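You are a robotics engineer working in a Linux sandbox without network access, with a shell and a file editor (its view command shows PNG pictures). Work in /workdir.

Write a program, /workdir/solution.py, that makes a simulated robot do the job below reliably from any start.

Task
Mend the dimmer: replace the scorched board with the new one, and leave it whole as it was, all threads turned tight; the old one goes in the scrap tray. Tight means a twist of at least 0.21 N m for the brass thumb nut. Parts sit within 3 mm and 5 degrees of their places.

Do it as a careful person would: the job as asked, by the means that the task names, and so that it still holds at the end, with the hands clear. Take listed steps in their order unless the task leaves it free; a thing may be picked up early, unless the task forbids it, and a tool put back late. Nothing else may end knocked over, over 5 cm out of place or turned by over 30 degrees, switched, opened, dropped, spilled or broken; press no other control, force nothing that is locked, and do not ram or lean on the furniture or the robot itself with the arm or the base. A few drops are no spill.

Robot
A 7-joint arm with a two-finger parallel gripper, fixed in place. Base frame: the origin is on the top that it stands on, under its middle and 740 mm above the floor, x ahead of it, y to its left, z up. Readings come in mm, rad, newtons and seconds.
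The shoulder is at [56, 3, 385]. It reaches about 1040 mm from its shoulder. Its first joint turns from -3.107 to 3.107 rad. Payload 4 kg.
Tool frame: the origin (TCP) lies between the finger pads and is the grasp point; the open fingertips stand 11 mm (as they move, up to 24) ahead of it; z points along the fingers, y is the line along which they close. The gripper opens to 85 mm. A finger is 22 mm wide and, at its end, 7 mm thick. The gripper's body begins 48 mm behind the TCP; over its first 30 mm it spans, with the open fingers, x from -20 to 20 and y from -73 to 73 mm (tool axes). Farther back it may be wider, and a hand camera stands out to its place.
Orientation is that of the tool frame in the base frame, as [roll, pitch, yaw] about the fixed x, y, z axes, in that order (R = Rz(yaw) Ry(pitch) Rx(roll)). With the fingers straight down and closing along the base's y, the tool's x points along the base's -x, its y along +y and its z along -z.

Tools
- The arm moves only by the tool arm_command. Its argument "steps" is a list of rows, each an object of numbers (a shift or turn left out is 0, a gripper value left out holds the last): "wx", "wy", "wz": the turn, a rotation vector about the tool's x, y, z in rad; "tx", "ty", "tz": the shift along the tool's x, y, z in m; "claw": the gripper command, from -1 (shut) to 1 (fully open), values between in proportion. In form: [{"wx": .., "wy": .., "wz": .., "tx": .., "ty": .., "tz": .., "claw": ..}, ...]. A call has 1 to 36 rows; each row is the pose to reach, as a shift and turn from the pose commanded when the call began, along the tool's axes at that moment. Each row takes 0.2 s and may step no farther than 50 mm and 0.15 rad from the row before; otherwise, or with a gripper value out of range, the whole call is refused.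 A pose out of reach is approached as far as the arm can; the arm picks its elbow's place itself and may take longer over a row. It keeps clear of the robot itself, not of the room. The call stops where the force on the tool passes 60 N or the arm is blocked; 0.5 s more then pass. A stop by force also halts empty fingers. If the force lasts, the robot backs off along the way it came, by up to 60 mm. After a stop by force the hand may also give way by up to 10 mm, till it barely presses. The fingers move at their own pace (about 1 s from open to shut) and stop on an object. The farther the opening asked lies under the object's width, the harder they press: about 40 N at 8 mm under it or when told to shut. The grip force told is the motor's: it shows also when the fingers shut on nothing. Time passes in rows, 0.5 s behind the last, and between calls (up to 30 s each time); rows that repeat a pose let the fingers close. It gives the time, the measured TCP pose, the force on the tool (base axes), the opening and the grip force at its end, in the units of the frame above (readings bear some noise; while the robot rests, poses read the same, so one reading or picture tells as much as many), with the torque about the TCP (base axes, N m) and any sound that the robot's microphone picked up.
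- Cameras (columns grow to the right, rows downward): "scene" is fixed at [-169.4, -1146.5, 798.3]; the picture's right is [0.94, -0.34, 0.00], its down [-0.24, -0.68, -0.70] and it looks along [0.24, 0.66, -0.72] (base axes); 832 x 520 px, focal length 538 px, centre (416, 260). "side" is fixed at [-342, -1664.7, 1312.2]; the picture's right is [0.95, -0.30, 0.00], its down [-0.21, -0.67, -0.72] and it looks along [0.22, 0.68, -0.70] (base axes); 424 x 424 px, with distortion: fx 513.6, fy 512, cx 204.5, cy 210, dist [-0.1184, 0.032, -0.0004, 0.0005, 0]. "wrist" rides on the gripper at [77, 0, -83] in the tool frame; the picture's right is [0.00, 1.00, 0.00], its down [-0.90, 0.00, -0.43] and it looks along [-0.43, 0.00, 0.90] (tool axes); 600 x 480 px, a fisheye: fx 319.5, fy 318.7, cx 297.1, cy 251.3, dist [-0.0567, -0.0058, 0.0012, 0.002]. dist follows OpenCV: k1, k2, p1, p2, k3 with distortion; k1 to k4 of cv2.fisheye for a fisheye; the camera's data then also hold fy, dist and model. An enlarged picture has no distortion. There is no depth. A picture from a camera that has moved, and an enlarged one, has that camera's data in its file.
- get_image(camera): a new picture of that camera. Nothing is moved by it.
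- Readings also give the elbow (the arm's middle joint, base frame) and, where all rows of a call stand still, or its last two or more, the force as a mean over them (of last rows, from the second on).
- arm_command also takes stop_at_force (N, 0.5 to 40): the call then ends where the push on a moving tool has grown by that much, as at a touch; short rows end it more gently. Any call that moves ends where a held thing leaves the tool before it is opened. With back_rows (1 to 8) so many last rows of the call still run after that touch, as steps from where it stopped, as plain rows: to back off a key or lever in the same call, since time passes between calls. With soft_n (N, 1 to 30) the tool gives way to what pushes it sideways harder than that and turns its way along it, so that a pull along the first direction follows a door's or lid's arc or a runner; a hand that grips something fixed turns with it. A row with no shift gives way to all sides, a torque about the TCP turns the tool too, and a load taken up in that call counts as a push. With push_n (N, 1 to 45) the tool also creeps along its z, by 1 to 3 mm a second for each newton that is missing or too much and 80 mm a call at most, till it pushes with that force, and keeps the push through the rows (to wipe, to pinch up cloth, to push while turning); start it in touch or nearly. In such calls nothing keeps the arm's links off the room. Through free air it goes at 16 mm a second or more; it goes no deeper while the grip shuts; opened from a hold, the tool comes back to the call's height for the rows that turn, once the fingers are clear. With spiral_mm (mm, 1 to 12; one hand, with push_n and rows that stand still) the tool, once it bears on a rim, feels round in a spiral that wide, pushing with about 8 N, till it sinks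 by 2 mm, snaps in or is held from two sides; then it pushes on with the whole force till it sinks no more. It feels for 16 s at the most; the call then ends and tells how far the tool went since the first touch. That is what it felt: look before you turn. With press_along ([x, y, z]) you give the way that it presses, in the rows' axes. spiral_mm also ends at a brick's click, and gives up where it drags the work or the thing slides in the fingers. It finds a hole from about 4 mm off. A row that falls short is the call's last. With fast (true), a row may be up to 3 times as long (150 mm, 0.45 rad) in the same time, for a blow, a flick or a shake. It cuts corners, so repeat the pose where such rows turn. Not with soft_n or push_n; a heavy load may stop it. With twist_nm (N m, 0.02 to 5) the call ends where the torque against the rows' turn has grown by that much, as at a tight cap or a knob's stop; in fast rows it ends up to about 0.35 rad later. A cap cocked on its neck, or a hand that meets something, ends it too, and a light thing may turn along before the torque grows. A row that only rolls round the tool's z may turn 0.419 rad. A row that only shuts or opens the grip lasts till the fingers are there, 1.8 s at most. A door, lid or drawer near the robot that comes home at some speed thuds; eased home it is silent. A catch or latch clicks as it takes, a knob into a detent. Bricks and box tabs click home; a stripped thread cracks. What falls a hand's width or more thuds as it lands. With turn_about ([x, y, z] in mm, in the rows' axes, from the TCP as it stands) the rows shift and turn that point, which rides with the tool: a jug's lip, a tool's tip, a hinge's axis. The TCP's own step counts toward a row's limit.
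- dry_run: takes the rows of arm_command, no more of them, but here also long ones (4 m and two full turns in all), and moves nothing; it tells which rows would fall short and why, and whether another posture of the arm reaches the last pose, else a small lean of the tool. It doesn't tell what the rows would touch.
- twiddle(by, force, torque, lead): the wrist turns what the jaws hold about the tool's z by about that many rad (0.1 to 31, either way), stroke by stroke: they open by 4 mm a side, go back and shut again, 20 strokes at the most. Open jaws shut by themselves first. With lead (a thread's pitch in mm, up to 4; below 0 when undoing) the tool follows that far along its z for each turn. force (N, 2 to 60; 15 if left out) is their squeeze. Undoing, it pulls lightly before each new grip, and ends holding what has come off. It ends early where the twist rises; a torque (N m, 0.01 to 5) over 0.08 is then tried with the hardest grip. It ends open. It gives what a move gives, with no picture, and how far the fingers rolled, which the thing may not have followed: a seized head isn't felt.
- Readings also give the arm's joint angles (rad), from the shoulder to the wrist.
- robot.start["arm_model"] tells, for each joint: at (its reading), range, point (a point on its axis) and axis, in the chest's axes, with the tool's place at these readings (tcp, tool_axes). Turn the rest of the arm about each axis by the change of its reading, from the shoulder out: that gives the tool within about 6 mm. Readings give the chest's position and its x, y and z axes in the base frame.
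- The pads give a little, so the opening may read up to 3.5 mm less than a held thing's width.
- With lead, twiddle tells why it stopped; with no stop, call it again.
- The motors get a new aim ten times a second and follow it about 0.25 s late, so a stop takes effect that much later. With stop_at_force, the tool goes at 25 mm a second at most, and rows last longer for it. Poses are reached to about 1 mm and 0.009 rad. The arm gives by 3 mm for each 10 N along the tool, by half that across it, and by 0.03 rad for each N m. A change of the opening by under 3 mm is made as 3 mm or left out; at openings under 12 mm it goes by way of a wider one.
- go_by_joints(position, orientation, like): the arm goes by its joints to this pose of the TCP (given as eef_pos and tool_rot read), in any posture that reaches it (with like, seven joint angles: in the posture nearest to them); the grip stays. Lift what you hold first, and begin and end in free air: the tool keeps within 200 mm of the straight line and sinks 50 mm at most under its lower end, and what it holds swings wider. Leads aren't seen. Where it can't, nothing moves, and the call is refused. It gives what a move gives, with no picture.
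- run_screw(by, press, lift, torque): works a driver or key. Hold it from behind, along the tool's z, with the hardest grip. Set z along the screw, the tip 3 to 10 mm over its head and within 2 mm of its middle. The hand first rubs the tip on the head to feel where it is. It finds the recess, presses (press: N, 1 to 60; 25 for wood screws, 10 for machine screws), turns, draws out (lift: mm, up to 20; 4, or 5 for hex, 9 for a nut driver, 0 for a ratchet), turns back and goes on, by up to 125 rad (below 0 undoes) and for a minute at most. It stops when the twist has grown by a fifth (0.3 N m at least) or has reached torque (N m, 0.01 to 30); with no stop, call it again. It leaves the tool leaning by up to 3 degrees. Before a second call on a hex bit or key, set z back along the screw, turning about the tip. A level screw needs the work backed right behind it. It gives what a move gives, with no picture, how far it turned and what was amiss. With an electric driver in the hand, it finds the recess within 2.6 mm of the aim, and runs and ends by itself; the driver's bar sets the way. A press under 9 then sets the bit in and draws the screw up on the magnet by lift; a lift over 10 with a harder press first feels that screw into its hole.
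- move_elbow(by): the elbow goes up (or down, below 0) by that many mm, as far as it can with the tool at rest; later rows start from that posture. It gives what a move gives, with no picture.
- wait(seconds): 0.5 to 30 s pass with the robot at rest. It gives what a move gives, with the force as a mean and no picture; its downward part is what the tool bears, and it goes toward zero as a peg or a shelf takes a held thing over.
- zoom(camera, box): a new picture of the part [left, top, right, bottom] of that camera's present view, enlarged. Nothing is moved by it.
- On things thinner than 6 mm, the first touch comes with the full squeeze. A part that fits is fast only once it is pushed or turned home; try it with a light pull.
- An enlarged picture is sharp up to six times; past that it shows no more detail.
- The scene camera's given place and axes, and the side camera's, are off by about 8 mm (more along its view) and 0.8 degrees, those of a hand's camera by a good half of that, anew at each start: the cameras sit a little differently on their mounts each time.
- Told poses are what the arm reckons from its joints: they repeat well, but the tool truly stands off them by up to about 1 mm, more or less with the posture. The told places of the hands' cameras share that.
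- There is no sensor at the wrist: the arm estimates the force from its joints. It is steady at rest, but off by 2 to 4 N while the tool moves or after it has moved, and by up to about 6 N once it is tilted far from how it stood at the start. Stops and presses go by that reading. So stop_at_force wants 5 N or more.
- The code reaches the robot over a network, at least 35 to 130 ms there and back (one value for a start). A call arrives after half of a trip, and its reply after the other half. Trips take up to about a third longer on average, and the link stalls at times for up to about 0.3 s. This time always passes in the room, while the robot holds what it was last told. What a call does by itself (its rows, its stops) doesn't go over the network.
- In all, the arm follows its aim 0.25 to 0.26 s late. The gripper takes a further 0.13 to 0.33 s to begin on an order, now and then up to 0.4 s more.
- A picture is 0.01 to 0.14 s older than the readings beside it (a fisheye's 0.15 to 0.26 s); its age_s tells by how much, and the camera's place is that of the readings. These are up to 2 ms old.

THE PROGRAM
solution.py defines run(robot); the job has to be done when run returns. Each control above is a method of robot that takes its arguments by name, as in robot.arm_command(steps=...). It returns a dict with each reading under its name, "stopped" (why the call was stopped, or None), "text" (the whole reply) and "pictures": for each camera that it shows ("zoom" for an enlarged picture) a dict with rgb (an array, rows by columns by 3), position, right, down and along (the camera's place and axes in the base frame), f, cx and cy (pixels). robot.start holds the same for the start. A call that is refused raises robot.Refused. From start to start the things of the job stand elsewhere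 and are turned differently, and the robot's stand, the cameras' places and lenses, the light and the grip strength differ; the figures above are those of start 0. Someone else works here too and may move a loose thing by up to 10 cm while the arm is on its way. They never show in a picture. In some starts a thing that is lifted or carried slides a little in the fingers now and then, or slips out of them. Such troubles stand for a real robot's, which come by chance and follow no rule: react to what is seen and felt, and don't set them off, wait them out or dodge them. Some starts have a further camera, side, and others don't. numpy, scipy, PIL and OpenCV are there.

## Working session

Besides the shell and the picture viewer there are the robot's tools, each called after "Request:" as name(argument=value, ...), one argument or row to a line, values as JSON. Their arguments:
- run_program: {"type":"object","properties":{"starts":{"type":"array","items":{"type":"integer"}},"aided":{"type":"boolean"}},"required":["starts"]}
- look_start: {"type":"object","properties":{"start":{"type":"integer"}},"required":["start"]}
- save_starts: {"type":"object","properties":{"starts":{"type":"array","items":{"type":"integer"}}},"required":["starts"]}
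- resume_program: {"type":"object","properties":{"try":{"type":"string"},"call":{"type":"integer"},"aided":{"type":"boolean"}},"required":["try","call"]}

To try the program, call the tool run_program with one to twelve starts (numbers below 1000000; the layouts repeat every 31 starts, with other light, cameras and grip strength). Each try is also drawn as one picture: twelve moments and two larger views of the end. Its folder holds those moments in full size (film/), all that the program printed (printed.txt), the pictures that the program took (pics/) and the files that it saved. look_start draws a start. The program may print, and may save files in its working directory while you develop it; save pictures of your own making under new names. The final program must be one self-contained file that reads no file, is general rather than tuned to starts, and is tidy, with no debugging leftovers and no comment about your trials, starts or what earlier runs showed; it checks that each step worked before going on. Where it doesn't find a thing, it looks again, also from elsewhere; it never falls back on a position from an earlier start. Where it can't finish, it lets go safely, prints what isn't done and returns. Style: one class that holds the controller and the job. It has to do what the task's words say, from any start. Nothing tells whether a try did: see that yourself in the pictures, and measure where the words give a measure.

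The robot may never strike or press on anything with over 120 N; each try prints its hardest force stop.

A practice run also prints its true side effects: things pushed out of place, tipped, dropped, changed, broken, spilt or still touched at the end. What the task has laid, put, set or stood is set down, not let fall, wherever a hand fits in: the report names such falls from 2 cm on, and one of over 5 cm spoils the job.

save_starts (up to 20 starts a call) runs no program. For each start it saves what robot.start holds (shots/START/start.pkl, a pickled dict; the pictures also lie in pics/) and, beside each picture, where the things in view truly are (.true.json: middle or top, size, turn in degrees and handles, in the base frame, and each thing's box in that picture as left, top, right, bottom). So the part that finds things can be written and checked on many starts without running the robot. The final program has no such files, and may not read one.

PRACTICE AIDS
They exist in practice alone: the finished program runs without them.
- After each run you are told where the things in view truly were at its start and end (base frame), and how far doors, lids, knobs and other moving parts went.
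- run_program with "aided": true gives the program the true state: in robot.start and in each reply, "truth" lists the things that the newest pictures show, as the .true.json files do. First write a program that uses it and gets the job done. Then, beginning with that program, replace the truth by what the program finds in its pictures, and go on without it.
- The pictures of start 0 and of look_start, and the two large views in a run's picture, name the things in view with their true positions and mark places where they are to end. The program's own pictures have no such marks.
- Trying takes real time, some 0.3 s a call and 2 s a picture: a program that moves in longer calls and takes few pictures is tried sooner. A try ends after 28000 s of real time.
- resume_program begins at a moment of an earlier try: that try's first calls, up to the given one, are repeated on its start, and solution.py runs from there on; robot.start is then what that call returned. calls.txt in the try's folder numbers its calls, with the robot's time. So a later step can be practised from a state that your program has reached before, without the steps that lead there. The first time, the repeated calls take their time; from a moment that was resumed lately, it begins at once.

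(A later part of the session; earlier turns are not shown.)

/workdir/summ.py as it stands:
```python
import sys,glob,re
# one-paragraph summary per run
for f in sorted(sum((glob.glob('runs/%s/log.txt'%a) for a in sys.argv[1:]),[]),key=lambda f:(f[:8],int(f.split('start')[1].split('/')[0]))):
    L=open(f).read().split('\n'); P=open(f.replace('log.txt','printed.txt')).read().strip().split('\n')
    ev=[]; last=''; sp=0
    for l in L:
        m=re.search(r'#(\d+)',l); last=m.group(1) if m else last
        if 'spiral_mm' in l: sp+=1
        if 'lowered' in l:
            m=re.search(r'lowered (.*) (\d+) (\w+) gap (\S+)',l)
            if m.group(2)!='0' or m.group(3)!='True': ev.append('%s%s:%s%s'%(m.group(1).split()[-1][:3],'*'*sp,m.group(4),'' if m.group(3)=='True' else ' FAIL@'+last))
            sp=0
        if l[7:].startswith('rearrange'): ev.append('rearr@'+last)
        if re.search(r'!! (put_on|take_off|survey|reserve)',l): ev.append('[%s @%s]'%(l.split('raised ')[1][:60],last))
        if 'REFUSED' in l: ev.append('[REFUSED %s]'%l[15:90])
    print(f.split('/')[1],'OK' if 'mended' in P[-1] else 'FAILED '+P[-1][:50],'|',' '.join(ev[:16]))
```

Request:
run_program(
  starts=[62,63,64,65,66,67,68,69,70,71,72,73],
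  aided=true,
)

```text
start 62: the program ran to its end; ended at 1048 s after 588 calls; force stops 0; side effects: none; picture: runs/040_start62/film.png
truly, at the start (base frame, mm): dimmer chassis middle [43.0, -326.0, 57.0], turned -61.0 degrees; new board middle [237.0, -263.0, 24.0], turned -89.0 degrees; vented cover middle [43.0, -326.0, 72.0], turned -61.0 degrees; brass thumb nut middle [-3.0, -244.0, 103.0], turned -61.0 degrees; brass thumb nut middle [89.0, -408.0, 103.0], turned -61.0 degrees; scrap top [160.0, -775.0, 4.0], turned -101.0 degrees; leaflet middle [403.0, -512.0, 133.0], turned -84.0 degrees
truly, at the end (base frame, mm): dimmer chassis middle [44.0, -325.0, 57.0], turned -61.0 degrees; new board middle [44.0, -326.0, 54.0], turned -61.0 degrees; vented cover middle [43.0, -325.0, 72.0], turned -61.0 degrees; brass thumb nut middle [-2.0, -243.0, 103.0], turned -45.0 degrees; brass thumb nut middle [90.0, -407.0, 103.0], turned -12.0 degrees; scorched board middle [159.0, -774.0, 28.0], turned -101.0 degrees; scrap top [160.0, -775.0, 4.0], turned -101.0 degrees; leaflet middle [403.0, -512.0, 133.0], turned -84.0 degrees; scrap tray middle [160.0, -775.0, 13.0], turned -101.0 degrees
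Trouble: the bar is not between the fingers.
The dimmer is mended.

start 63: the program ran to its end; ended at 1010 s after 548 calls; force stops 0; side effects: none; picture: runs/040_start63/film.png
truly, at the start (base frame, mm): dimmer chassis middle [406.0, -481.0, 57.0], turned 146.0 degrees; new board middle [168.0, -467.0, 24.0], turned -14.0 degrees; vented cover middle [406.0, -481.0, 72.0], turned 146.0 degrees; brass thumb nut middle [484.0, -533.0, 103.0], turned 146.0 degrees; brass thumb nut middle [328.0, -429.0, 103.0], turned 146.0 degrees; scrap top [14.0, -279.0, 4.0], turned 153.0 degrees
truly, at the end (base frame, mm): dimmer chassis middle [406.0, -481.0, 57.0], turned 146.0 degrees; new board middle [406.0, -481.0, 54.0], turned 146.0 degrees; vented cover middle [406.0, -482.0, 72.0], turned 146.0 degrees; brass thumb nut middle [484.0, -534.0, 103.0], turned 96.0 degrees; brass thumb nut middle [328.0, -429.0, 103.0], turned 44.0 degrees; scorched board middle [14.0, -280.0, 28.0], turned -27.0 degrees; scrap top [14.0, -279.0, 4.0], turned 153.0 degrees; scrap tray middle [14.0, -279.0, 13.0], turned 153.0 degrees; leaflet middle [-63.0, -611.0, 133.0], turned 134.0 degrees
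The dimmer is mended.

start 64: the program ran to its end; ended at 1013 s after 565 calls; force stops 0; side effects: none; picture: runs/040_start64/film.png
truly, at the start (base frame, mm): dimmer chassis middle [449.0, 469.0, 57.0], turned -147.0 degrees; new board middle [551.0, 330.0, 24.0], turned -128.0 degrees; vented cover middle [448.0, 469.0, 72.0], turned -147.0 degrees; brass thumb nut middle [527.0, 521.0, 103.0], turned -147.0 degrees; brass thumb nut middle [370.0, 418.0, 103.0], turned -147.0 degrees; scrap top [323.0, 147.0, 4.0], turned 25.0 degrees
truly, at the end (base frame, mm): dimmer chassis middle [449.0, 469.0, 57.0], turned -147.0 degrees; new board middle [448.0, 470.0, 54.0], turned -147.0 degrees; vented cover middle [449.0, 470.0, 72.0], turned -147.0 degrees; brass thumb nut middle [527.0, 521.0, 103.0], turned 37.0 degrees; brass thumb nut middle [370.0, 418.0, 103.0], turned -142.0 degrees; scorched board middle [323.0, 148.0, 28.0], turned -155.0 degrees; scrap top [323.0, 147.0, 4.0], turned 25.0 degrees; scrap tray middle [323.0, 147.0, 13.0], turned 25.0 degrees; leaflet middle [503.0, 29.0, 133.0], turned -132.0 degrees
Trouble: the first nut does not show where it should.
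The dimmer is mended.

start 65: the program ran to its end; ended at 1152 s after 599 calls; force stops 0; side effects: none; picture: runs/040_start65/film.png
truly, at the start (base frame, mm): dimmer chassis middle [383.0, -17.0, 57.0], turned -9.0 degrees; new board middle [204.0, 160.0, 24.0], turned 14.0 degrees; vented cover middle [383.0, -17.0, 72.0], turned -9.0 degrees; brass thumb nut middle [290.0, -3.0, 103.0], turned -9.0 degrees; brass thumb nut middle [476.0, -31.0, 103.0], turned -9.0 degrees; scrap top [666.0, -35.0, 4.0], turned 4.0 degrees; leaflet middle [437.0, 352.0, 133.0], turned 8.0 degrees; masking tape middle [795.0, 356.0, 13.0], turned 0.0 degrees
truly, at the end (base frame, mm): dimmer chassis middle [383.0, -17.0, 57.0], turned -9.0 degrees; new board middle [383.0, -17.0, 54.0], turned -9.0 degrees; vented cover middle [383.0, -17.0, 72.0], turned -9.0 degrees; brass thumb nut middle [290.0, -2.0, 103.0], turned 13.0 degrees; brass thumb nut middle [476.0, -32.0, 103.0], turned 39.0 degrees; scorched board middle [668.0, -35.0, 28.0], turned 4.0 degrees; scrap top [666.0, -35.0, 4.0], turned 4.0 degrees; scrap tray middle [666.0, -35.0, 13.0], turned 4.0 degrees; leaflet middle [437.0, 352.0, 133.0], turned 8.0 degrees
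The dimmer is mended.

start 66: the program ran to its end; ended at 937 s after 528 calls; force stops 0; side effects: none; picture: runs/040_start66/film.png
truly, at the start (base frame, mm): dimmer chassis middle [398.0, 60.0, 57.0], turned -29.0 degrees; new board middle [182.0, 117.0, 24.0], turned -93.0 degrees; vented cover middle [398.0, 60.0, 72.0], turned -29.0 degrees; brass thumb nut middle [316.0, 106.0, 103.0], turned -29.0 degrees; brass thumb nut middle [480.0, 14.0, 103.0], turned -29.0 degrees; scrap top [735.0, 123.0, 4.0], turned -6.0 degrees; leaflet middle [371.0, 397.0, 133.0], turned -9.0 degrees
truly, at the end (base frame, mm): dimmer chassis middle [398.0, 60.0, 57.0], turned -29.0 degrees; new board middle [397.0, 60.0, 54.0], turned -29.0 degrees; vented cover middle [398.0, 60.0, 72.0], turned -29.0 degrees; brass thumb nut middle [316.0, 106.0, 103.0], turned 33.0 degrees; brass thumb nut middle [479.0, 14.0, 103.0], turned -122.0 degrees; scorched board middle [736.0, 122.0, 28.0], turned -7.0 degrees; scrap top [735.0, 123.0, 4.0], turned -6.0 degrees; scrap tray middle [735.0, 123.0, 13.0], turned -6.0 degrees; leaflet middle [371.0, 397.0, 133.0], turned -9.0 degrees
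The dimmer is mended.

start 67: the program ran to its end; ended at 969 s after 560 calls; force stops 0; side effects: none; picture: runs/040_start67/film.png
truly, at the start (base frame, mm): dimmer chassis middle [449.0, 78.0, 57.0], turned -54.0 degrees; new board middle [264.0, 70.0, 24.0], turned -79.0 degrees; vented cover middle [449.0, 78.0, 72.0], turned -54.0 degrees; brass thumb nut middle [394.0, 154.0, 103.0], turned -54.0 degrees; brass thumb nut middle [504.0, 2.0, 103.0], turned -54.0 degrees; scrap top [706.0, 120.0, 4.0], turned 8.0 degrees; leaflet middle [467.0, 442.0, 133.0], turned -3.0 degrees; scrap tray middle [706.0, 120.0, 13.0], turned 8.0 degrees
truly, at the end (base frame, mm): dimmer chassis middle [449.0, 78.0, 57.0], turned -54.0 degrees; new board middle [449.0, 78.0, 54.0], turned -54.0 degrees; vented cover middle [447.0, 78.0, 72.0], turned -54.0 degrees; brass thumb nut middle [394.0, 154.0, 103.0], turned -109.0 degrees; brass thumb nut middle [504.0, 1.0, 103.0], turned -170.0 degrees; scorched board middle [707.0, 121.0, 28.0], turned 8.0 degrees; scrap top [706.0, 120.0, 4.0], turned 8.0 degrees; scrap tray middle [706.0, 120.0, 13.0], turned 8.0 degrees
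The dimmer is mended.

start 68: the program ran to its end; ended at 999 s after 563 calls; force stops 0; side effects: none; picture: runs/040_start68/film.png
truly, at the start (base frame, mm): dimmer chassis middle [464.0, 76.0, 57.0], turned -45.0 degrees; new board middle [211.0, 64.0, 24.0], turned 86.0 degrees; vented cover middle [464.0, 76.0, 72.0], turned -45.0 degrees; brass thumb nut middle [396.0, 141.0, 103.0], turned -45.0 degrees; brass thumb nut middle [531.0, 10.0, 103.0], turned -45.0 degrees; scrap top [767.0, 110.0, 4.0], turned -25.0 degrees; leaflet middle [541.0, 445.0, 133.0], turned 7.0 degrees; scrap tray middle [767.0, 110.0, 13.0], turned -25.0 degrees
truly, at the end (base frame, mm): dimmer chassis middle [463.0, 76.0, 57.0], turned -44.0 degrees; new board middle [464.0, 76.0, 54.0], turned -44.0 degrees; vented cover middle [463.0, 76.0, 72.0], turned -45.0 degrees; brass thumb nut middle [396.0, 142.0, 103.0], turned 1.0 degrees; brass thumb nut middle [531.0, 10.0, 103.0], turned 25.0 degrees; scorched board middle [768.0, 110.0, 28.0], turned -25.0 degrees; scrap top [767.0, 110.0, 4.0], turned -25.0 degrees; scrap tray middle [767.0, 110.0, 13.0], turned -25.0 degrees; leaflet middle [541.0, 445.0, 133.0], turned 7.0 degrees
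Trouble: the new board does not sit in its place.
The dimmer is mended.

start 69: the program ran to its end; ended at 1133 s after 585 calls; force stops 0; side effects: none; picture: runs/040_start69/film.png
truly, at the start (base frame, mm): dimmer chassis middle [133.0, -655.0, 57.0], turned 75.0 degrees; new board middle [-41.0, -676.0, 24.0], turned 125.0 degrees; vented cover middle [133.0, -655.0, 72.0], turned 75.0 degrees; brass thumb nut middle [108.0, -746.0, 103.0], turned 75.0 degrees; brass thumb nut middle [157.0, -564.0, 103.0], turned 75.0 degrees; scrap top [92.0, -249.0, 4.0], turned -85.0 degrees; scrap tray middle [92.0, -249.0, 13.0], turned -85.0 degrees
truly, at the end (base frame, mm): dimmer chassis middle [133.0, -655.0, 57.0], turned 75.0 degrees; new board middle [133.0, -656.0, 54.0], turned 75.0 degrees; vented cover middle [132.0, -655.0, 72.0], turned 75.0 degrees; brass thumb nut middle [108.0, -746.0, 103.0], turned -168.0 degrees; brass thumb nut middle [157.0, -565.0, 103.0], turned 46.0 degrees; scorched board middle [92.0, -250.0, 28.0], turned 95.0 degrees; scrap top [92.0, -249.0, 4.0], turned -85.0 degrees; scrap tray middle [92.0, -249.0, 13.0], turned -85.0 degrees; leaflet middle [-244.0, -450.0, 133.0], turned 96.0 degrees
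The dimmer is mended.

start 70: the program ran to its end; ended at 1048 s after 580 calls; force stops 0; side effects: none; picture: runs/040_start70/film.png
truly, at the start (base frame, mm): dimmer chassis middle [324.0, 517.0, 57.0], turned -153.0 degrees; new board middle [405.0, 361.0, 24.0], turned -162.0 degrees; vented cover middle [324.0, 517.0, 72.0], turned -153.0 degrees; brass thumb nut middle [408.0, 559.0, 103.0], turned -153.0 degrees; brass thumb nut middle [240.0, 474.0, 103.0], turned -153.0 degrees; scrap top [142.0, 296.0, 4.0], turned 120.0 degrees; scrap tray middle [142.0, 296.0, 13.0], turned 120.0 degrees
truly, at the end (base frame, mm): dimmer chassis middle [324.0, 516.0, 57.0], turned -153.0 degrees; new board middle [325.0, 517.0, 54.0], turned -153.0 degrees; vented cover middle [324.0, 517.0, 72.0], turned -153.0 degrees; brass thumb nut middle [408.0, 559.0, 103.0], turned 49.0 degrees; brass thumb nut middle [241.0, 474.0, 103.0], turned 97.0 degrees; scorched board middle [142.0, 297.0, 28.0], turned -60.0 degrees; scrap top [142.0, 296.0, 4.0], turned 120.0 degrees; scrap tray middle [142.0, 296.0, 13.0], turned 120.0 degrees; leaflet middle [409.0, 92.0, 133.0], turned -134.0 degrees
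Trouble: the bar is not between the fingers.
The dimmer is mended.

start 71: the program ran to its end; ended at 969 s after 550 calls; force stops 0; side effects: none; picture: runs/040_start71/film.png
truly, at the start (base frame, mm): dimmer chassis middle [495.0, 111.0, 57.0], turned -30.0 degrees; new board middle [261.0, 239.0, 24.0], turned 22.0 degrees; vented cover middle [495.0, 111.0, 72.0], turned -30.0 degrees; brass thumb nut middle [413.0, 158.0, 103.0], turned -30.0 degrees; brass thumb nut middle [576.0, 64.0, 103.0], turned -30.0 degrees; scrap top [807.0, 135.0, 4.0], turned -27.0 degrees; leaflet middle [592.0, 379.0, 133.0], turned -4.0 degrees; scrap tray middle [807.0, 135.0, 13.0], turned -27.0 degrees
truly, at the end (base frame, mm): dimmer chassis middle [494.0, 110.0, 57.0], turned -30.0 degrees; new board middle [494.0, 110.0, 54.0], turned -30.0 degrees; vented cover middle [494.0, 111.0, 72.0], turned -30.0 degrees; brass thumb nut middle [412.0, 157.0, 103.0], turned 111.0 degrees; brass thumb nut middle [575.0, 64.0, 103.0], turned 79.0 degrees; scorched board middle [807.0, 135.0, 28.0], turned -27.0 degrees; scrap top [807.0, 135.0, 4.0], turned -27.0 degrees; scrap tray middle [807.0, 135.0, 13.0], turned -27.0 degrees; leaflet middle [592.0, 379.0, 133.0], turned -4.0 degrees
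The dimmer is mended.

start 72: the program ran to its end; ended at 1099 s after 617 calls; force stops 0; side effects: none; picture: runs/040_start72/film.png
truly, at the start (base frame, mm): dimmer chassis middle [363.0, 360.0, 57.0], turned 55.0 degrees; new board middle [122.0, 266.0, 24.0], turned 88.0 degrees; vented cover middle [363.0, 360.0, 72.0], turned 55.0 degrees; brass thumb nut middle [309.0, 283.0, 103.0], turned 55.0 degrees; brass thumb nut middle [417.0, 436.0, 103.0], turned 55.0 degrees; scrap top [534.0, 608.0, 4.0], turned 41.0 degrees; leaflet middle [45.0, 571.0, 133.0], turned 59.0 degrees
truly, at the end (base frame, mm): dimmer chassis middle [362.0, 360.0, 57.0], turned 54.0 degrees; new board middle [362.0, 360.0, 54.0], turned 54.0 degrees; vented cover middle [362.0, 360.0, 72.0], turned 54.0 degrees; brass thumb nut middle [306.0, 284.0, 103.0], turned 82.0 degrees; brass thumb nut middle [417.0, 436.0, 103.0], turned -2.0 degrees; scorched board middle [524.0, 599.0, 28.0], turned 41.0 degrees; scrap top [534.0, 608.0, 4.0], turned 41.0 degrees; scrap tray middle [534.0, 608.0, 13.0], turned 41.0 degrees; leaflet middle [45.0, 571.0, 133.0], turned 59.0 degrees
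Trouble: the cover is not between the fingers.
Trouble: the second nut does not show where it should.
The dimmer is mended.

start 73: the program ran to its end; ended at 993 s after 546 calls; force stops 0; side effects: none; picture: runs/040_start73/film.png
truly, at the start (base frame, mm): dimmer chassis middle [339.0, 529.0, 57.0], turned -120.0 degrees; new board middle [545.0, 527.0, 24.0], turned -146.0 degrees; vented cover middle [339.0, 529.0, 72.0], turned -120.0 degrees; brass thumb nut middle [386.0, 610.0, 103.0], turned -120.0 degrees; brass thumb nut middle [292.0, 447.0, 103.0], turned -120.0 degrees; scrap top [175.0, 306.0, 4.0], turned 158.0 degrees; scrap tray middle [175.0, 306.0, 13.0], turned 158.0 degrees; leaflet middle [505.0, 203.0, 133.0], turned -124.0 degrees
truly, at the end (base frame, mm): dimmer chassis middle [339.0, 528.0, 57.0], turned -120.0 degrees; new board middle [339.0, 528.0, 54.0], turned -120.0 degrees; vented cover middle [340.0, 528.0, 72.0], turned -120.0 degrees; brass thumb nut middle [386.0, 610.0, 103.0], turned -65.0 degrees; brass thumb nut middle [292.0, 447.0, 103.0], turned -41.0 degrees; scorched board middle [175.0, 307.0, 28.0], turned -22.0 degrees; scrap top [175.0, 306.0, 4.0], turned 158.0 degrees; scrap tray middle [175.0, 306.0, 13.0], turned 158.0 degrees; leaflet middle [505.0, 203.0, 133.0], turned -124.0 degrees
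The dimmer is mended.
```

```bash
cd /workdir; python summ.py '040_*'; grep -c leant runs/040_*/log.txt; grep -n "raised" runs/040_start{64,68,72}/log.txt | cut -c1-150
```

```text
040_start62 OK | [the bar is not between the fingers @203] boa:0.3 bar:-0.2 cov:0.3 nut:-0.7 nut:-0.3
040_start63 OK | boa:0.2 bar:-0.0 cov:0.1 nut:-0.3 nut:-0.4
040_start64 OK | boa:0.2 bar:-0.4 cov:0.1 [the first nut does not show where it should @393] nut:-0.2 nut:-0.5
040_start65 OK | boa:0.1 bar:0.7 cov:-0.1 nut:-0.5 nut:-0.6
040_start66 OK | boa:0.0 bar:-0.3 cov:0.0 nut:-0.6 nut:-0.4
040_start67 OK | boa:-0.2 bar:0.5 cov*:-0.4 nut:-0.6 nut:-0.8
040_start68 OK | boa*:0.2 [the new board does not sit in its place @296] boa:0.5 bar:0.5 cov:-0.0 nut:-0.8 nut:-0.7
040_start69 OK | boa:-0.0 bar:-0.1 cov:-0.5 nut:-0.4 nut:-0.5
040_start70 OK | [the bar is not between the fingers @207] boa:-0.1 bar:0.1 cov:0.2 nut:-0.6 nut:-0.7
040_start71 OK | boa:0.1 bar:0.5 cov:-0.0 nut:-0.6 nut:-0.7
040_start72 OK | [the cover is not between the fingers @178] boa:-0.0 bar*:-0.2 cov:-0.0 nut:-0.3 [the second nut does not show where it should @508] nut:-0.5
040_start73 OK | boa:0.0 bar:0.6 cov:0.2 nut:-0.7 nut:-0.6
runs/040_start62/log.txt:0
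runs/040_start63/log.txt:0
runs/040_start64/log.txt:0
runs/040_start65/log.txt:0
runs/040_start66/log.txt:0
runs/040_start67/log.txt:0
runs/040_start68/log.txt:0
runs/040_start69/log.txt:0
runs/040_start70/log.txt:0
runs/040_start71/log.txt:0
runs/040_start72/log.txt:0
runs/040_start73/log.txt:0
runs/040_start64/log.txt:629:[ 852] !! pick raised the first nut does not show where it should
runs/040_start64/log.txt:630:[ 852] !! put_on raised the first nut does not show where it should
runs/040_start68/log.txt:473:[ 721] !! set_down raised the new board does not sit in its place
runs/040_start68/log.txt:474:[ 721] !! put_on raised the new board does not sit in its place
runs/040_start72/log.txt:282:[ 472] !! set_down raised the cover is not between the fingers
runs/040_start72/log.txt:283:[ 472] !! take_off raised the cover is not between the fingers
runs/040_start72/log.txt:877:[1040] !! pick raised the second nut does not show where it should
runs/040_start72/log.txt:878:[1040] !! put_on raised the second nut does not show where it should
```

```bash
cd /workdir && sed -n '425,500p' runs/040_start68/log.txt | cut -c1-260
```

```text
[ 638]  fit p052 board  q 0.58 n 302 [208.8   64.59   0.    86.47] change [ 1.81  1.42  0.   -0.   -0.    0.09]
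[ 639]   #269 arm_com 1  t 489.1 [218.1, 64.5, 61.8] F [-0.9, 0.3, -2.1] gap 43.9 0.0 q [ 0.33  0.96  0.23  2.2  -0.49  0.67  0.29] 
          miss [-0.7 -0.3 -0.2 -1.1  3.2  1.6]
[ 640]   #270 arm_com 6 {'stop_at_force': 10} t 490.9 [217.9, 64.0, 33.3] F [-0.3, 1.1, -0.1] gap 43.9 0.1 q [ 0.3   1.04  0.19  2.18 -0.52  0.61  0.32] 
          miss [-0.9 -0.8 -0.7 -1.1  3.2  1.6]
[ 641]   #271 arm_com 1  t 491.7 [218.0, 64.1, 33.6] F [-0.2, 1.1, -0.1] gap 43.9 0.1 q [ 0.3   1.04  0.19  2.18 -0.52  0.61  0.32] 
          miss [-0.8 -0.7 -0.4 -1.2  2.2 -0.4]
[ 641]   #272 arm_com 1  t 492.5 [218.0, 64.1, 33.6] F [-0.2, 1.1, 0.0] gap 43.9 0.0 q [ 0.3   1.04  0.2   2.18 -0.52  0.61  0.32] 
          miss [-0.8 -0.7 -0.4 -1.2  2.2 -0.4]
[ 642]   #273 arm_com 1  t 493.3 [219.8, 64.9, 34.7] F [-0.9, 0.7, -0.9] gap 43.9 0.0 q [ 0.3   1.03  0.2   2.18 -0.52  0.62  0.31] 
          miss [ 1.   0.1  0.7 -1.3  0.2 -0.4]
[ 643]   #274 arm_com 1  t 494.9 [218.9, 64.7, 34.7] F [-1.1, 0.9, -0.3] gap 22.1 41.7 q [ 0.3   1.03  0.2   2.18 -0.52  0.61  0.31] 
          miss [ 0.1 -0.1  0.7 -2.8  2.3  0.7]
[ 647]  fit p053 board HELD q 0.63 n 232 [208.74  65.31   0.95  85.86] change [ 0.36  0.59  0.95 -0.45 -0.37 -0.67]
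[ 647]  fit p053 board HELD q 0.64 n 232 [208.75  65.28   0.95  85.84] change [ 0.33  0.58  0.96 -0.44 -0.38 -0.68]
[ 647] set_down chassis
[ 647] locate chassis
[ 653]   #277 arm_com 20  t 501.3 [298.8, 81.5, 201.9] F [-1.8, 0.6, -2.5] gap 22.1 41.8 q [ 0.56  0.46  0.49  2.18 -0.37  0.9  -0.23] 
          miss [ 0.4  0.2  1.1 -0.2 -6.9  0.9]
[ 658]   #278 arm_com 19  t 505.7 [559.1, 135.5, 201.2] F [-1.2, 0.8, -3.4] gap 22.1 42.6 q [ 0.61  0.75  0.59  1.56 -0.47  0.97 -0.65] 
          miss [-0.  -0.1  0.4 -1.7 -4.   3.7]
[ 664]  fit p054 chassis  q 0.57 n 414 [462.86  75.35   0.   -44.75] change [ 0.25  0.36  0.   -0.    0.   -0.25]
[ 666]  search [55] 10 140 score 0.49 [462.43  75.27   0.   -44.5 ] was [462.43  75.27   0.   -44.5 ] 0.1s
[ 671]  fit p056 chassis  q 0.56 n 414 [462.85  75.35   0.   -44.76] change [ 0.25  0.35  0.   -0.    0.   -0.26]
[ 675]   #285 arm_com 17  t 512.1 [455.8, 69.2, 178.4] F [-2.0, 2.2, -2.2] gap 22.1 41.1 q [ 0.13  0.59  0.46  2.42 -1.8   0.79 -0.39] 
          miss [-0.6 -0.   0.7  3.  -1.2 -0.6]
[ 679]  fit p057 board HELD q 0.57 n 239 [460.76  74.24 145.39 -44.71] change [-0.35 -1.99  1.58  0.78 -0.34 -0.23]
[ 679]  fit p057 board HELD q 0.55 n 234 [463.45  75.82 144.73 -44.99] change [ 0.47  1.02  0.91 -0.57 -0.26 -0.51]
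[ 684]   #288 arm_com 20 {'stop_at_force': 9} t 518.1 [459.2, 71.0, 82.5] F [-1.9, 1.2, -1.3] gap 22.1 41.5 q [ 0.14  0.94  0.44  2.42 -2.13  0.98 -0.09] 
          miss [ 0.3  0.   0.7  0.3 -7.5 -1.1]
[ 685]   #289 arm_com 2 {'stop_at_force': 9} t 519.1 [458.8, 71.2, 72.7] F [-2.0, 1.9, -1.1] gap 22.1 41.8 q [ 0.14  0.97  0.44  2.41 -2.15  1.   -0.07] 
          miss [-0.3  0.1  0.5  2.9 -7.6 -0.3]
[ 686]   #290 arm_com 1  t 519.9 [459.1, 71.3, 73.1] F [-1.9, 1.8, -1.2] gap 22.1 42.4 q [ 0.14  0.97  0.44  2.41 -2.15  1.   -0.07] 
          miss [-0.   0.2  0.9  0.4 -8.7  0. ]
[ 687]   #291 arm_com 1  t 520.7 [459.4, 71.5, 72.9] F [-2.0, 0.9, -1.7] gap 22.1 41.3 q [ 0.14  0.97  0.43  2.4  -2.14  0.99 -0.09] 
          miss [ 0.3  0.4  0.7  4.8 -0.   1.3]
[ 688]   #292 arm_com 1  t 521.5 [459.1, 71.5, 72.4] F [-1.4, 0.7, -2.0] gap 22.1 41.5 q [ 0.15  0.96  0.44  2.4  -2.15  0.98 -0.09] 
          miss [-0.   0.4  0.2 -3.2  1.9 -0.6]
[ 691]   #293 arm_com 12 {'stop_at_force': 5} t 523.9 [458.8, 70.6, 65.5] F [-2.2, 1.4, -0.7] gap 22.1 42.2 q [ 0.14  0.99  0.43  2.4  -2.15  0.99 -0.07] ["stopped in row 9: the force on the tool changed by as much as was asked; the commanded pose now lies on 
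          miss [-0.3 -0.5  7.4  0.1  2.4  7.2]
[ 713]   #294 arm_com 3 {'push_n': 6, 'spiral_mm': 3, 'press_along': [0.5563610229127841, -0.0013234000959962688, 0.8309396252409839]} t 541.0 [459.6, 70.5, 64.4] F [-12.0, 0.0, 6.1] gap 22.1 41.5 q [ 0.13  0.99  0.43  2.39 -2.14  1.   -0.06] ['the tool went s
          miss [ 0.8 -0.1 -1.1  6.2 -3.7 10.1]
[ 713] lowered new board 4 True gap 0.2 [462.43  75.27  30.   -44.5 ]
[ 715]   #295 arm_com 1  t 542.8 [459.6, 70.5, 64.4] F [-1.9, 1.3, -2.1] gap 42.2 0.1 q [ 0.13  0.99  0.43  2.39 -2.14  1.   -0.06] 
          miss [-0.  0.  0. -0.  0. -2.]
[ 716]   #296 arm_com 2  t 543.8 [464.2, 70.5, 117.4] F [-1.0, 1.0, -2.2] gap 42.2 0.1 q [ 0.13  0.81  0.44  2.4  -2.    0.88 -0.2 ] 
          miss [ 4.5  0.1 -2.  -3.6 -8.2  6.3]
[ 721]  fit p058 board  q 0.59 n 281 [465.34  76.21  30.   -43.92] change [ 1.41  2.71  0.    0.   -0.    0.58]
[ 721] !! set_down raised the new board does not sit in its place
[ 721] !! put_on raised the new board does not sit in its place
[ 721] back_off
[ 722]   #299 arm_com 1  t 546.5 [464.3, 70.7, 117.1] F [-1.0, 1.2, -2.3] gap 50.0 0.2 q [ 0.13  0.81  0.44  2.4  -2.    0.88 -0.2 ] 
          miss [ 0.1  0.2 -0.3 -0.   0.  -0. ]
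[ 724]   #300 arm_com 8 {'stop_at_force': 25} t 548.7 [464.4, 70.3, 157.8] F [-1.8, 2.1, -1.8] gap 50.0 0.1 q [ 0.13  0.66  0.44  2.4  -1.85  0.79 -0.35] 
          miss [ 0.2 -0.2  0.4 -0.   0.  -0. ]
[ 724] put_on new board
[ 724] locate chassis
[ 726]   #301 arm_com 16  t 552.6 [482.5, 56.7, 200.9] F [-0.1, 1.3, -1.4] gap 50.0 0.0 q [ 0.45  0.57  0.47  1.89 -0.36  0.77 -0.56] 
          miss [ 0.4 -0.4  0.2  4.  -1.1  3.7]
[ 729]  fit p059 chassis  q 0.74 n 358 [462.6   75.14   0.   -44.52] change [ 0.21  0.03  0.   -0.    0.   -0.02]
[ 729] locate new board
[ 730]   #304 arm_com 3  t 555.2 [485.2, 57.7, 244.8] F [-2.4, 0.0, -1.4] gap 50.0 0.0 q [ 0.48  0.5   0.5   1.83 -0.31  0.89 -0.6 ] 
          miss [ 0.  -0.5  0.2  6.8 -1.  -1.4]
[ 732]  fit p060 board  q 0.80 n 324 [463.32  75.46  30.   -44.49] change [-0.93 -1.94 -0.    0.   -0.   -0.56]
[ 732] pick new board
[ 733]   #307 arm_com 1  t 557.6 [485.1, 57.7, 244.7] F [-2.6, -0.3, -1.4] gap 43.9 0.0 q [ 0.48  0.5   0.5   1.83 -0.3   0.89 -0.59] 
          miss [-0.1 -0.5  0.1  6.8 -1.   7.6]
[ 734]   #308 arm_com 5  t 559.2 [464.3, 76.2, 117.2] F [-0.3, 1.8, -1.0] gap 43.9 0.0 q [ 0.42  0.71  0.34  1.99 -0.47  0.52 -0.51] 
          miss [ 0.4 -0.   0.2  5.4  0.4  8.4]
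[ 737]  fit p061 board  q 0.82 n 287 [463.23  75.49  30.   -44.48] change [-0.09 -0.05  0.    0.   -0.    0.  ]
[ 738]   #311 arm_com 1  t 561.5 [464.0, 76.6, 89.9] F [-0.2, 1.4, -1.8] gap 43.9 0.0 q [ 0.39  0.77  0.29  2.   -0.5   0.44 -0.48] 
          miss [ 0.2  0.4 -0.1  4.  -1.1  1.4]
[ 739]   #312 arm_com 6 {'stop_at_force': 10} t 563.2 [464.0, 76.8, 61.9] F [-0.4, 0.9, -1.2] gap 43.9 0.1 q [ 0.35  0.84  0.24  2.   -0.53  0.37 -0.46] 
          miss [ 0.2  0.6 -0.1  5.4 -2.5  1.4]
[ 740]   #313 arm_com 1  t 564.2 [464.1, 76.9, 62.3] F [-0.3, 0.8, -1.3] gap 43.9 0.1 q [ 0.35  0.84  0.24  2.   -0.53  0.37 -0.46] 
          miss [ 0.3  0.7  0.3  5.4 -2.5  1.4]
```

```bash
cd /workdir && sed -n '615,650p' runs/040_start64/log.txt | grep -v "miss \[" | cut -c1-170; echo; sed -n '868,895p' runs/040_start72/log.txt | grep -v "miss \[" | cut -c1-170
```

```text
[ 844]   #386 arm_com 2  t 639.5 [448.0, 469.3, 179.4] F [0.5, 2.0, -1.5] gap 38.4 0.0 q [ 0.79  0.93 -0.18  1.16  0.17  1.06 -0.4 ] 
[ 846]  fit p081 cover  q 0.97 n 129 [ 448.65  469.63   24.   -146.77] change [-0.57 -0.55 -0.    0.    0.   -0.15]
[ 846] put_on first nut
[ 846] locate first nut
[ 847]   #389 arm_com 10  t 643.3 [636.4, 314.5, 109.6] F [-0.5, 1.6, -0.8] gap 38.4 0.1 q [ 0.44  1.13 -0.16  0.94  0.17  1.08 -0.08] 
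[ 849]  fit p082 nut  q 0.97 n 74 [ 639.2   315.1    -0.   -179.98] change [-0.2  -0.1  -0.    0.    0.    0.02]
[ 849] pick first nut
[ 850]   #392 arm_com 1  t 645.8 [636.2, 314.4, 109.8] F [0.0, 1.6, -0.5] gap 49.7 0.1 q [ 0.44  1.13 -0.16  0.94  0.17  1.08 -0.08] 
[ 850]   #393 arm_com 3  t 647.1 [640.3, 316.7, 81.7] F [0.0, 2.1, -0.1] gap 49.7 0.1 q [ 0.44  1.18 -0.16  0.92  0.17  1.05 -0.06] 
[ 852]  fit p083 nut  q 0.03 n 75 [ 639.2   315.1    -0.   -179.98] change [ 0. -0.  0. -0. -0.  0.]
[ 852] !! pick raised the first nut does not show where it should
[ 852] !! put_on raised the first nut does not show where it should
[ 852] back_off
[ 853]   #396 arm_com 1  t 649.1 [640.4, 316.6, 81.7] F [-0.5, 2.3, -0.3] gap 49.7 0.1 q [ 0.44  1.18 -0.16  0.92  0.17  1.05 -0.06] 
[ 854]   #397 arm_com 9 {'stop_at_force': 25} t 651.4 [640.3, 316.4, 122.2] F [0.2, 1.1, -0.8] gap 49.7 0.0 q [ 0.44  1.12 -0.16  0.91  0.17  1.12 -0.05] 
[ 854] put_on first nut
[ 854] locate first nut
[ 855]   #398 arm_com 3  t 652.6 [636.6, 314.2, 108.6] F [-0.1, -0.3, 1.1] gap 49.7 0.1 q [ 0.44  1.13 -0.16  0.94  0.16  1.08 -0.08] 
[ 856]  fit p084 nut  q 0.02 n 74 [ 639.2   315.1    -0.   -179.98] change [ 0. -0.  0. -0. -0.  0.]
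[ 858]  search [85] 5 140 score 0.79 [ 588.2   321.1    -0.   -179.98] was [ 639.2   315.1    -0.   -179.98] 0.1s
[ 861]   #402 arm_com 15  t 657.7 [591.1, 319.6, 109.0] F [0.3, 1.6, -0.1] gap 49.7 0.1 q [ 0.33  1.1  -0.49  1.13  0.52  1.02  1.27] 
[ 863]  fit p086 nut  q 0.97 n 74 [ 584.51  318.86   -0.   -179.96] change [ 3.68  2.24 -0.    0.   -0.    0.02]
[ 863] pick first nut
[ 864]   #405 arm_com 1  t 659.7 [591.1, 319.5, 109.1] F [0.2, 1.7, -0.1] gap 49.7 0.0 q [ 0.33  1.1  -0.49  1.13  0.52  1.03  1.27] 
[ 866]   #406 arm_com 17  t 663.9 [585.2, 319.8, 81.7] F [0.4, 4.3, -1.2] gap 49.7 0.0 q [ 0.47  1.08 -0.15  1.17  0.17  0.9  -0.12] 
[ 869]  fit p087 nut  q 0.97 n 74 [ 584.48  318.84   -0.   -179.93] change [ 0.03  0.02 -0.   -0.   -0.    0.03]

[1030] put_on second nut
[1030] locate second nut
[1033]   #505 arm_com 14  t 875.9 [275.0, 203.7, 108.7] F [0.4, -1.1, 0.2] gap 49.3 0.0 q [ 0.77  0.62  0.02  2.36 -0.08  0.17  0.09] 
[1035]  fit p095 nut  q 0.97 n 75 [279.18 206.61   0.   -90.01] change [ 0.39  0.18  0.    0.   -0.   -0.01]
[1035] pick second nut
[1038]   #508 arm_com 20  t 882.0 [279.1, 206.0, 81.5] F [0.0, -0.2, -0.2] gap 49.3 0.1 q [ 1.    0.73  0.33  2.36 -1.21  0.23 -1.11] 
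[1040]  fit p096 nut  q 0.02 n 74 [279.18 206.61   0.   -90.01] change [0. 0. 0. 0. 0. 0.]
[1040] !! pick raised the second nut does not show where it should
[1040] !! put_on raised the second nut does not show where it should
[1040] back_off
[1041]   #511 arm_com 1  t 884.0 [279.2, 206.1, 81.6] F [0.0, -0.2, -0.2] gap 49.3 0.1 q [ 1.    0.72  0.33  2.36 -1.21  0.23 -1.11] 
[1042]   #512 arm_com 9 {'stop_at_force': 25} t 886.4 [278.6, 206.5, 121.3] F [-0.9, -0.7, -0.4] gap 49.3 0.1 q [ 1.17  0.63  0.57  2.36 -0.97  0.39 -1.34] 
[1042] put_on second nut
[1042] locate second nut
[1045]   #513 arm_com 20  t 891.0 [276.3, 204.2, 109.2] F [-0.5, 0.3, 0.7] gap 49.3 0.0 q [ 0.78  0.61  0.03  2.35 -0.08  0.17  0.08] 
[1047]  fit p097 nut  q 0.03 n 75 [279.18 206.61   0.   -90.01] change [0. 0. 0. 0. 0. 0.]
[1049]  search [98] 5 140 score 0.26 [369.18 293.61   0.   -90.01] was [279.18 206.61   0.   -90.01] 0.0s
[1050]   #517 arm_com 9  t 894.8 [382.8, 306.4, 164.6] F [-1.1, -0.9, 0.7] gap 49.3 0.0 q [ 0.82  0.64  0.09  1.84 -0.08  0.66  0.07] 
[1052]  fit p099 nut  q 0.00 n 0 [369.18 293.61   0.   -90.01] change [0. 0. 0. 0. 0. 0.]
[1054]  search [100] 5 140 score 0.37 [234.18 242.61   0.   -90.01] was [369.18 293.61   0.   -90.01] 0.1s
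[1055]   #521 arm_com 13  t 899.4 [223.2, 257.9, 163.9] F [0.7, 0.3, 0.4] gap 49.3 0.1 q [ 0.78  0.47 -0.29  2.29  0.33  0.41  0.8 ] 
```

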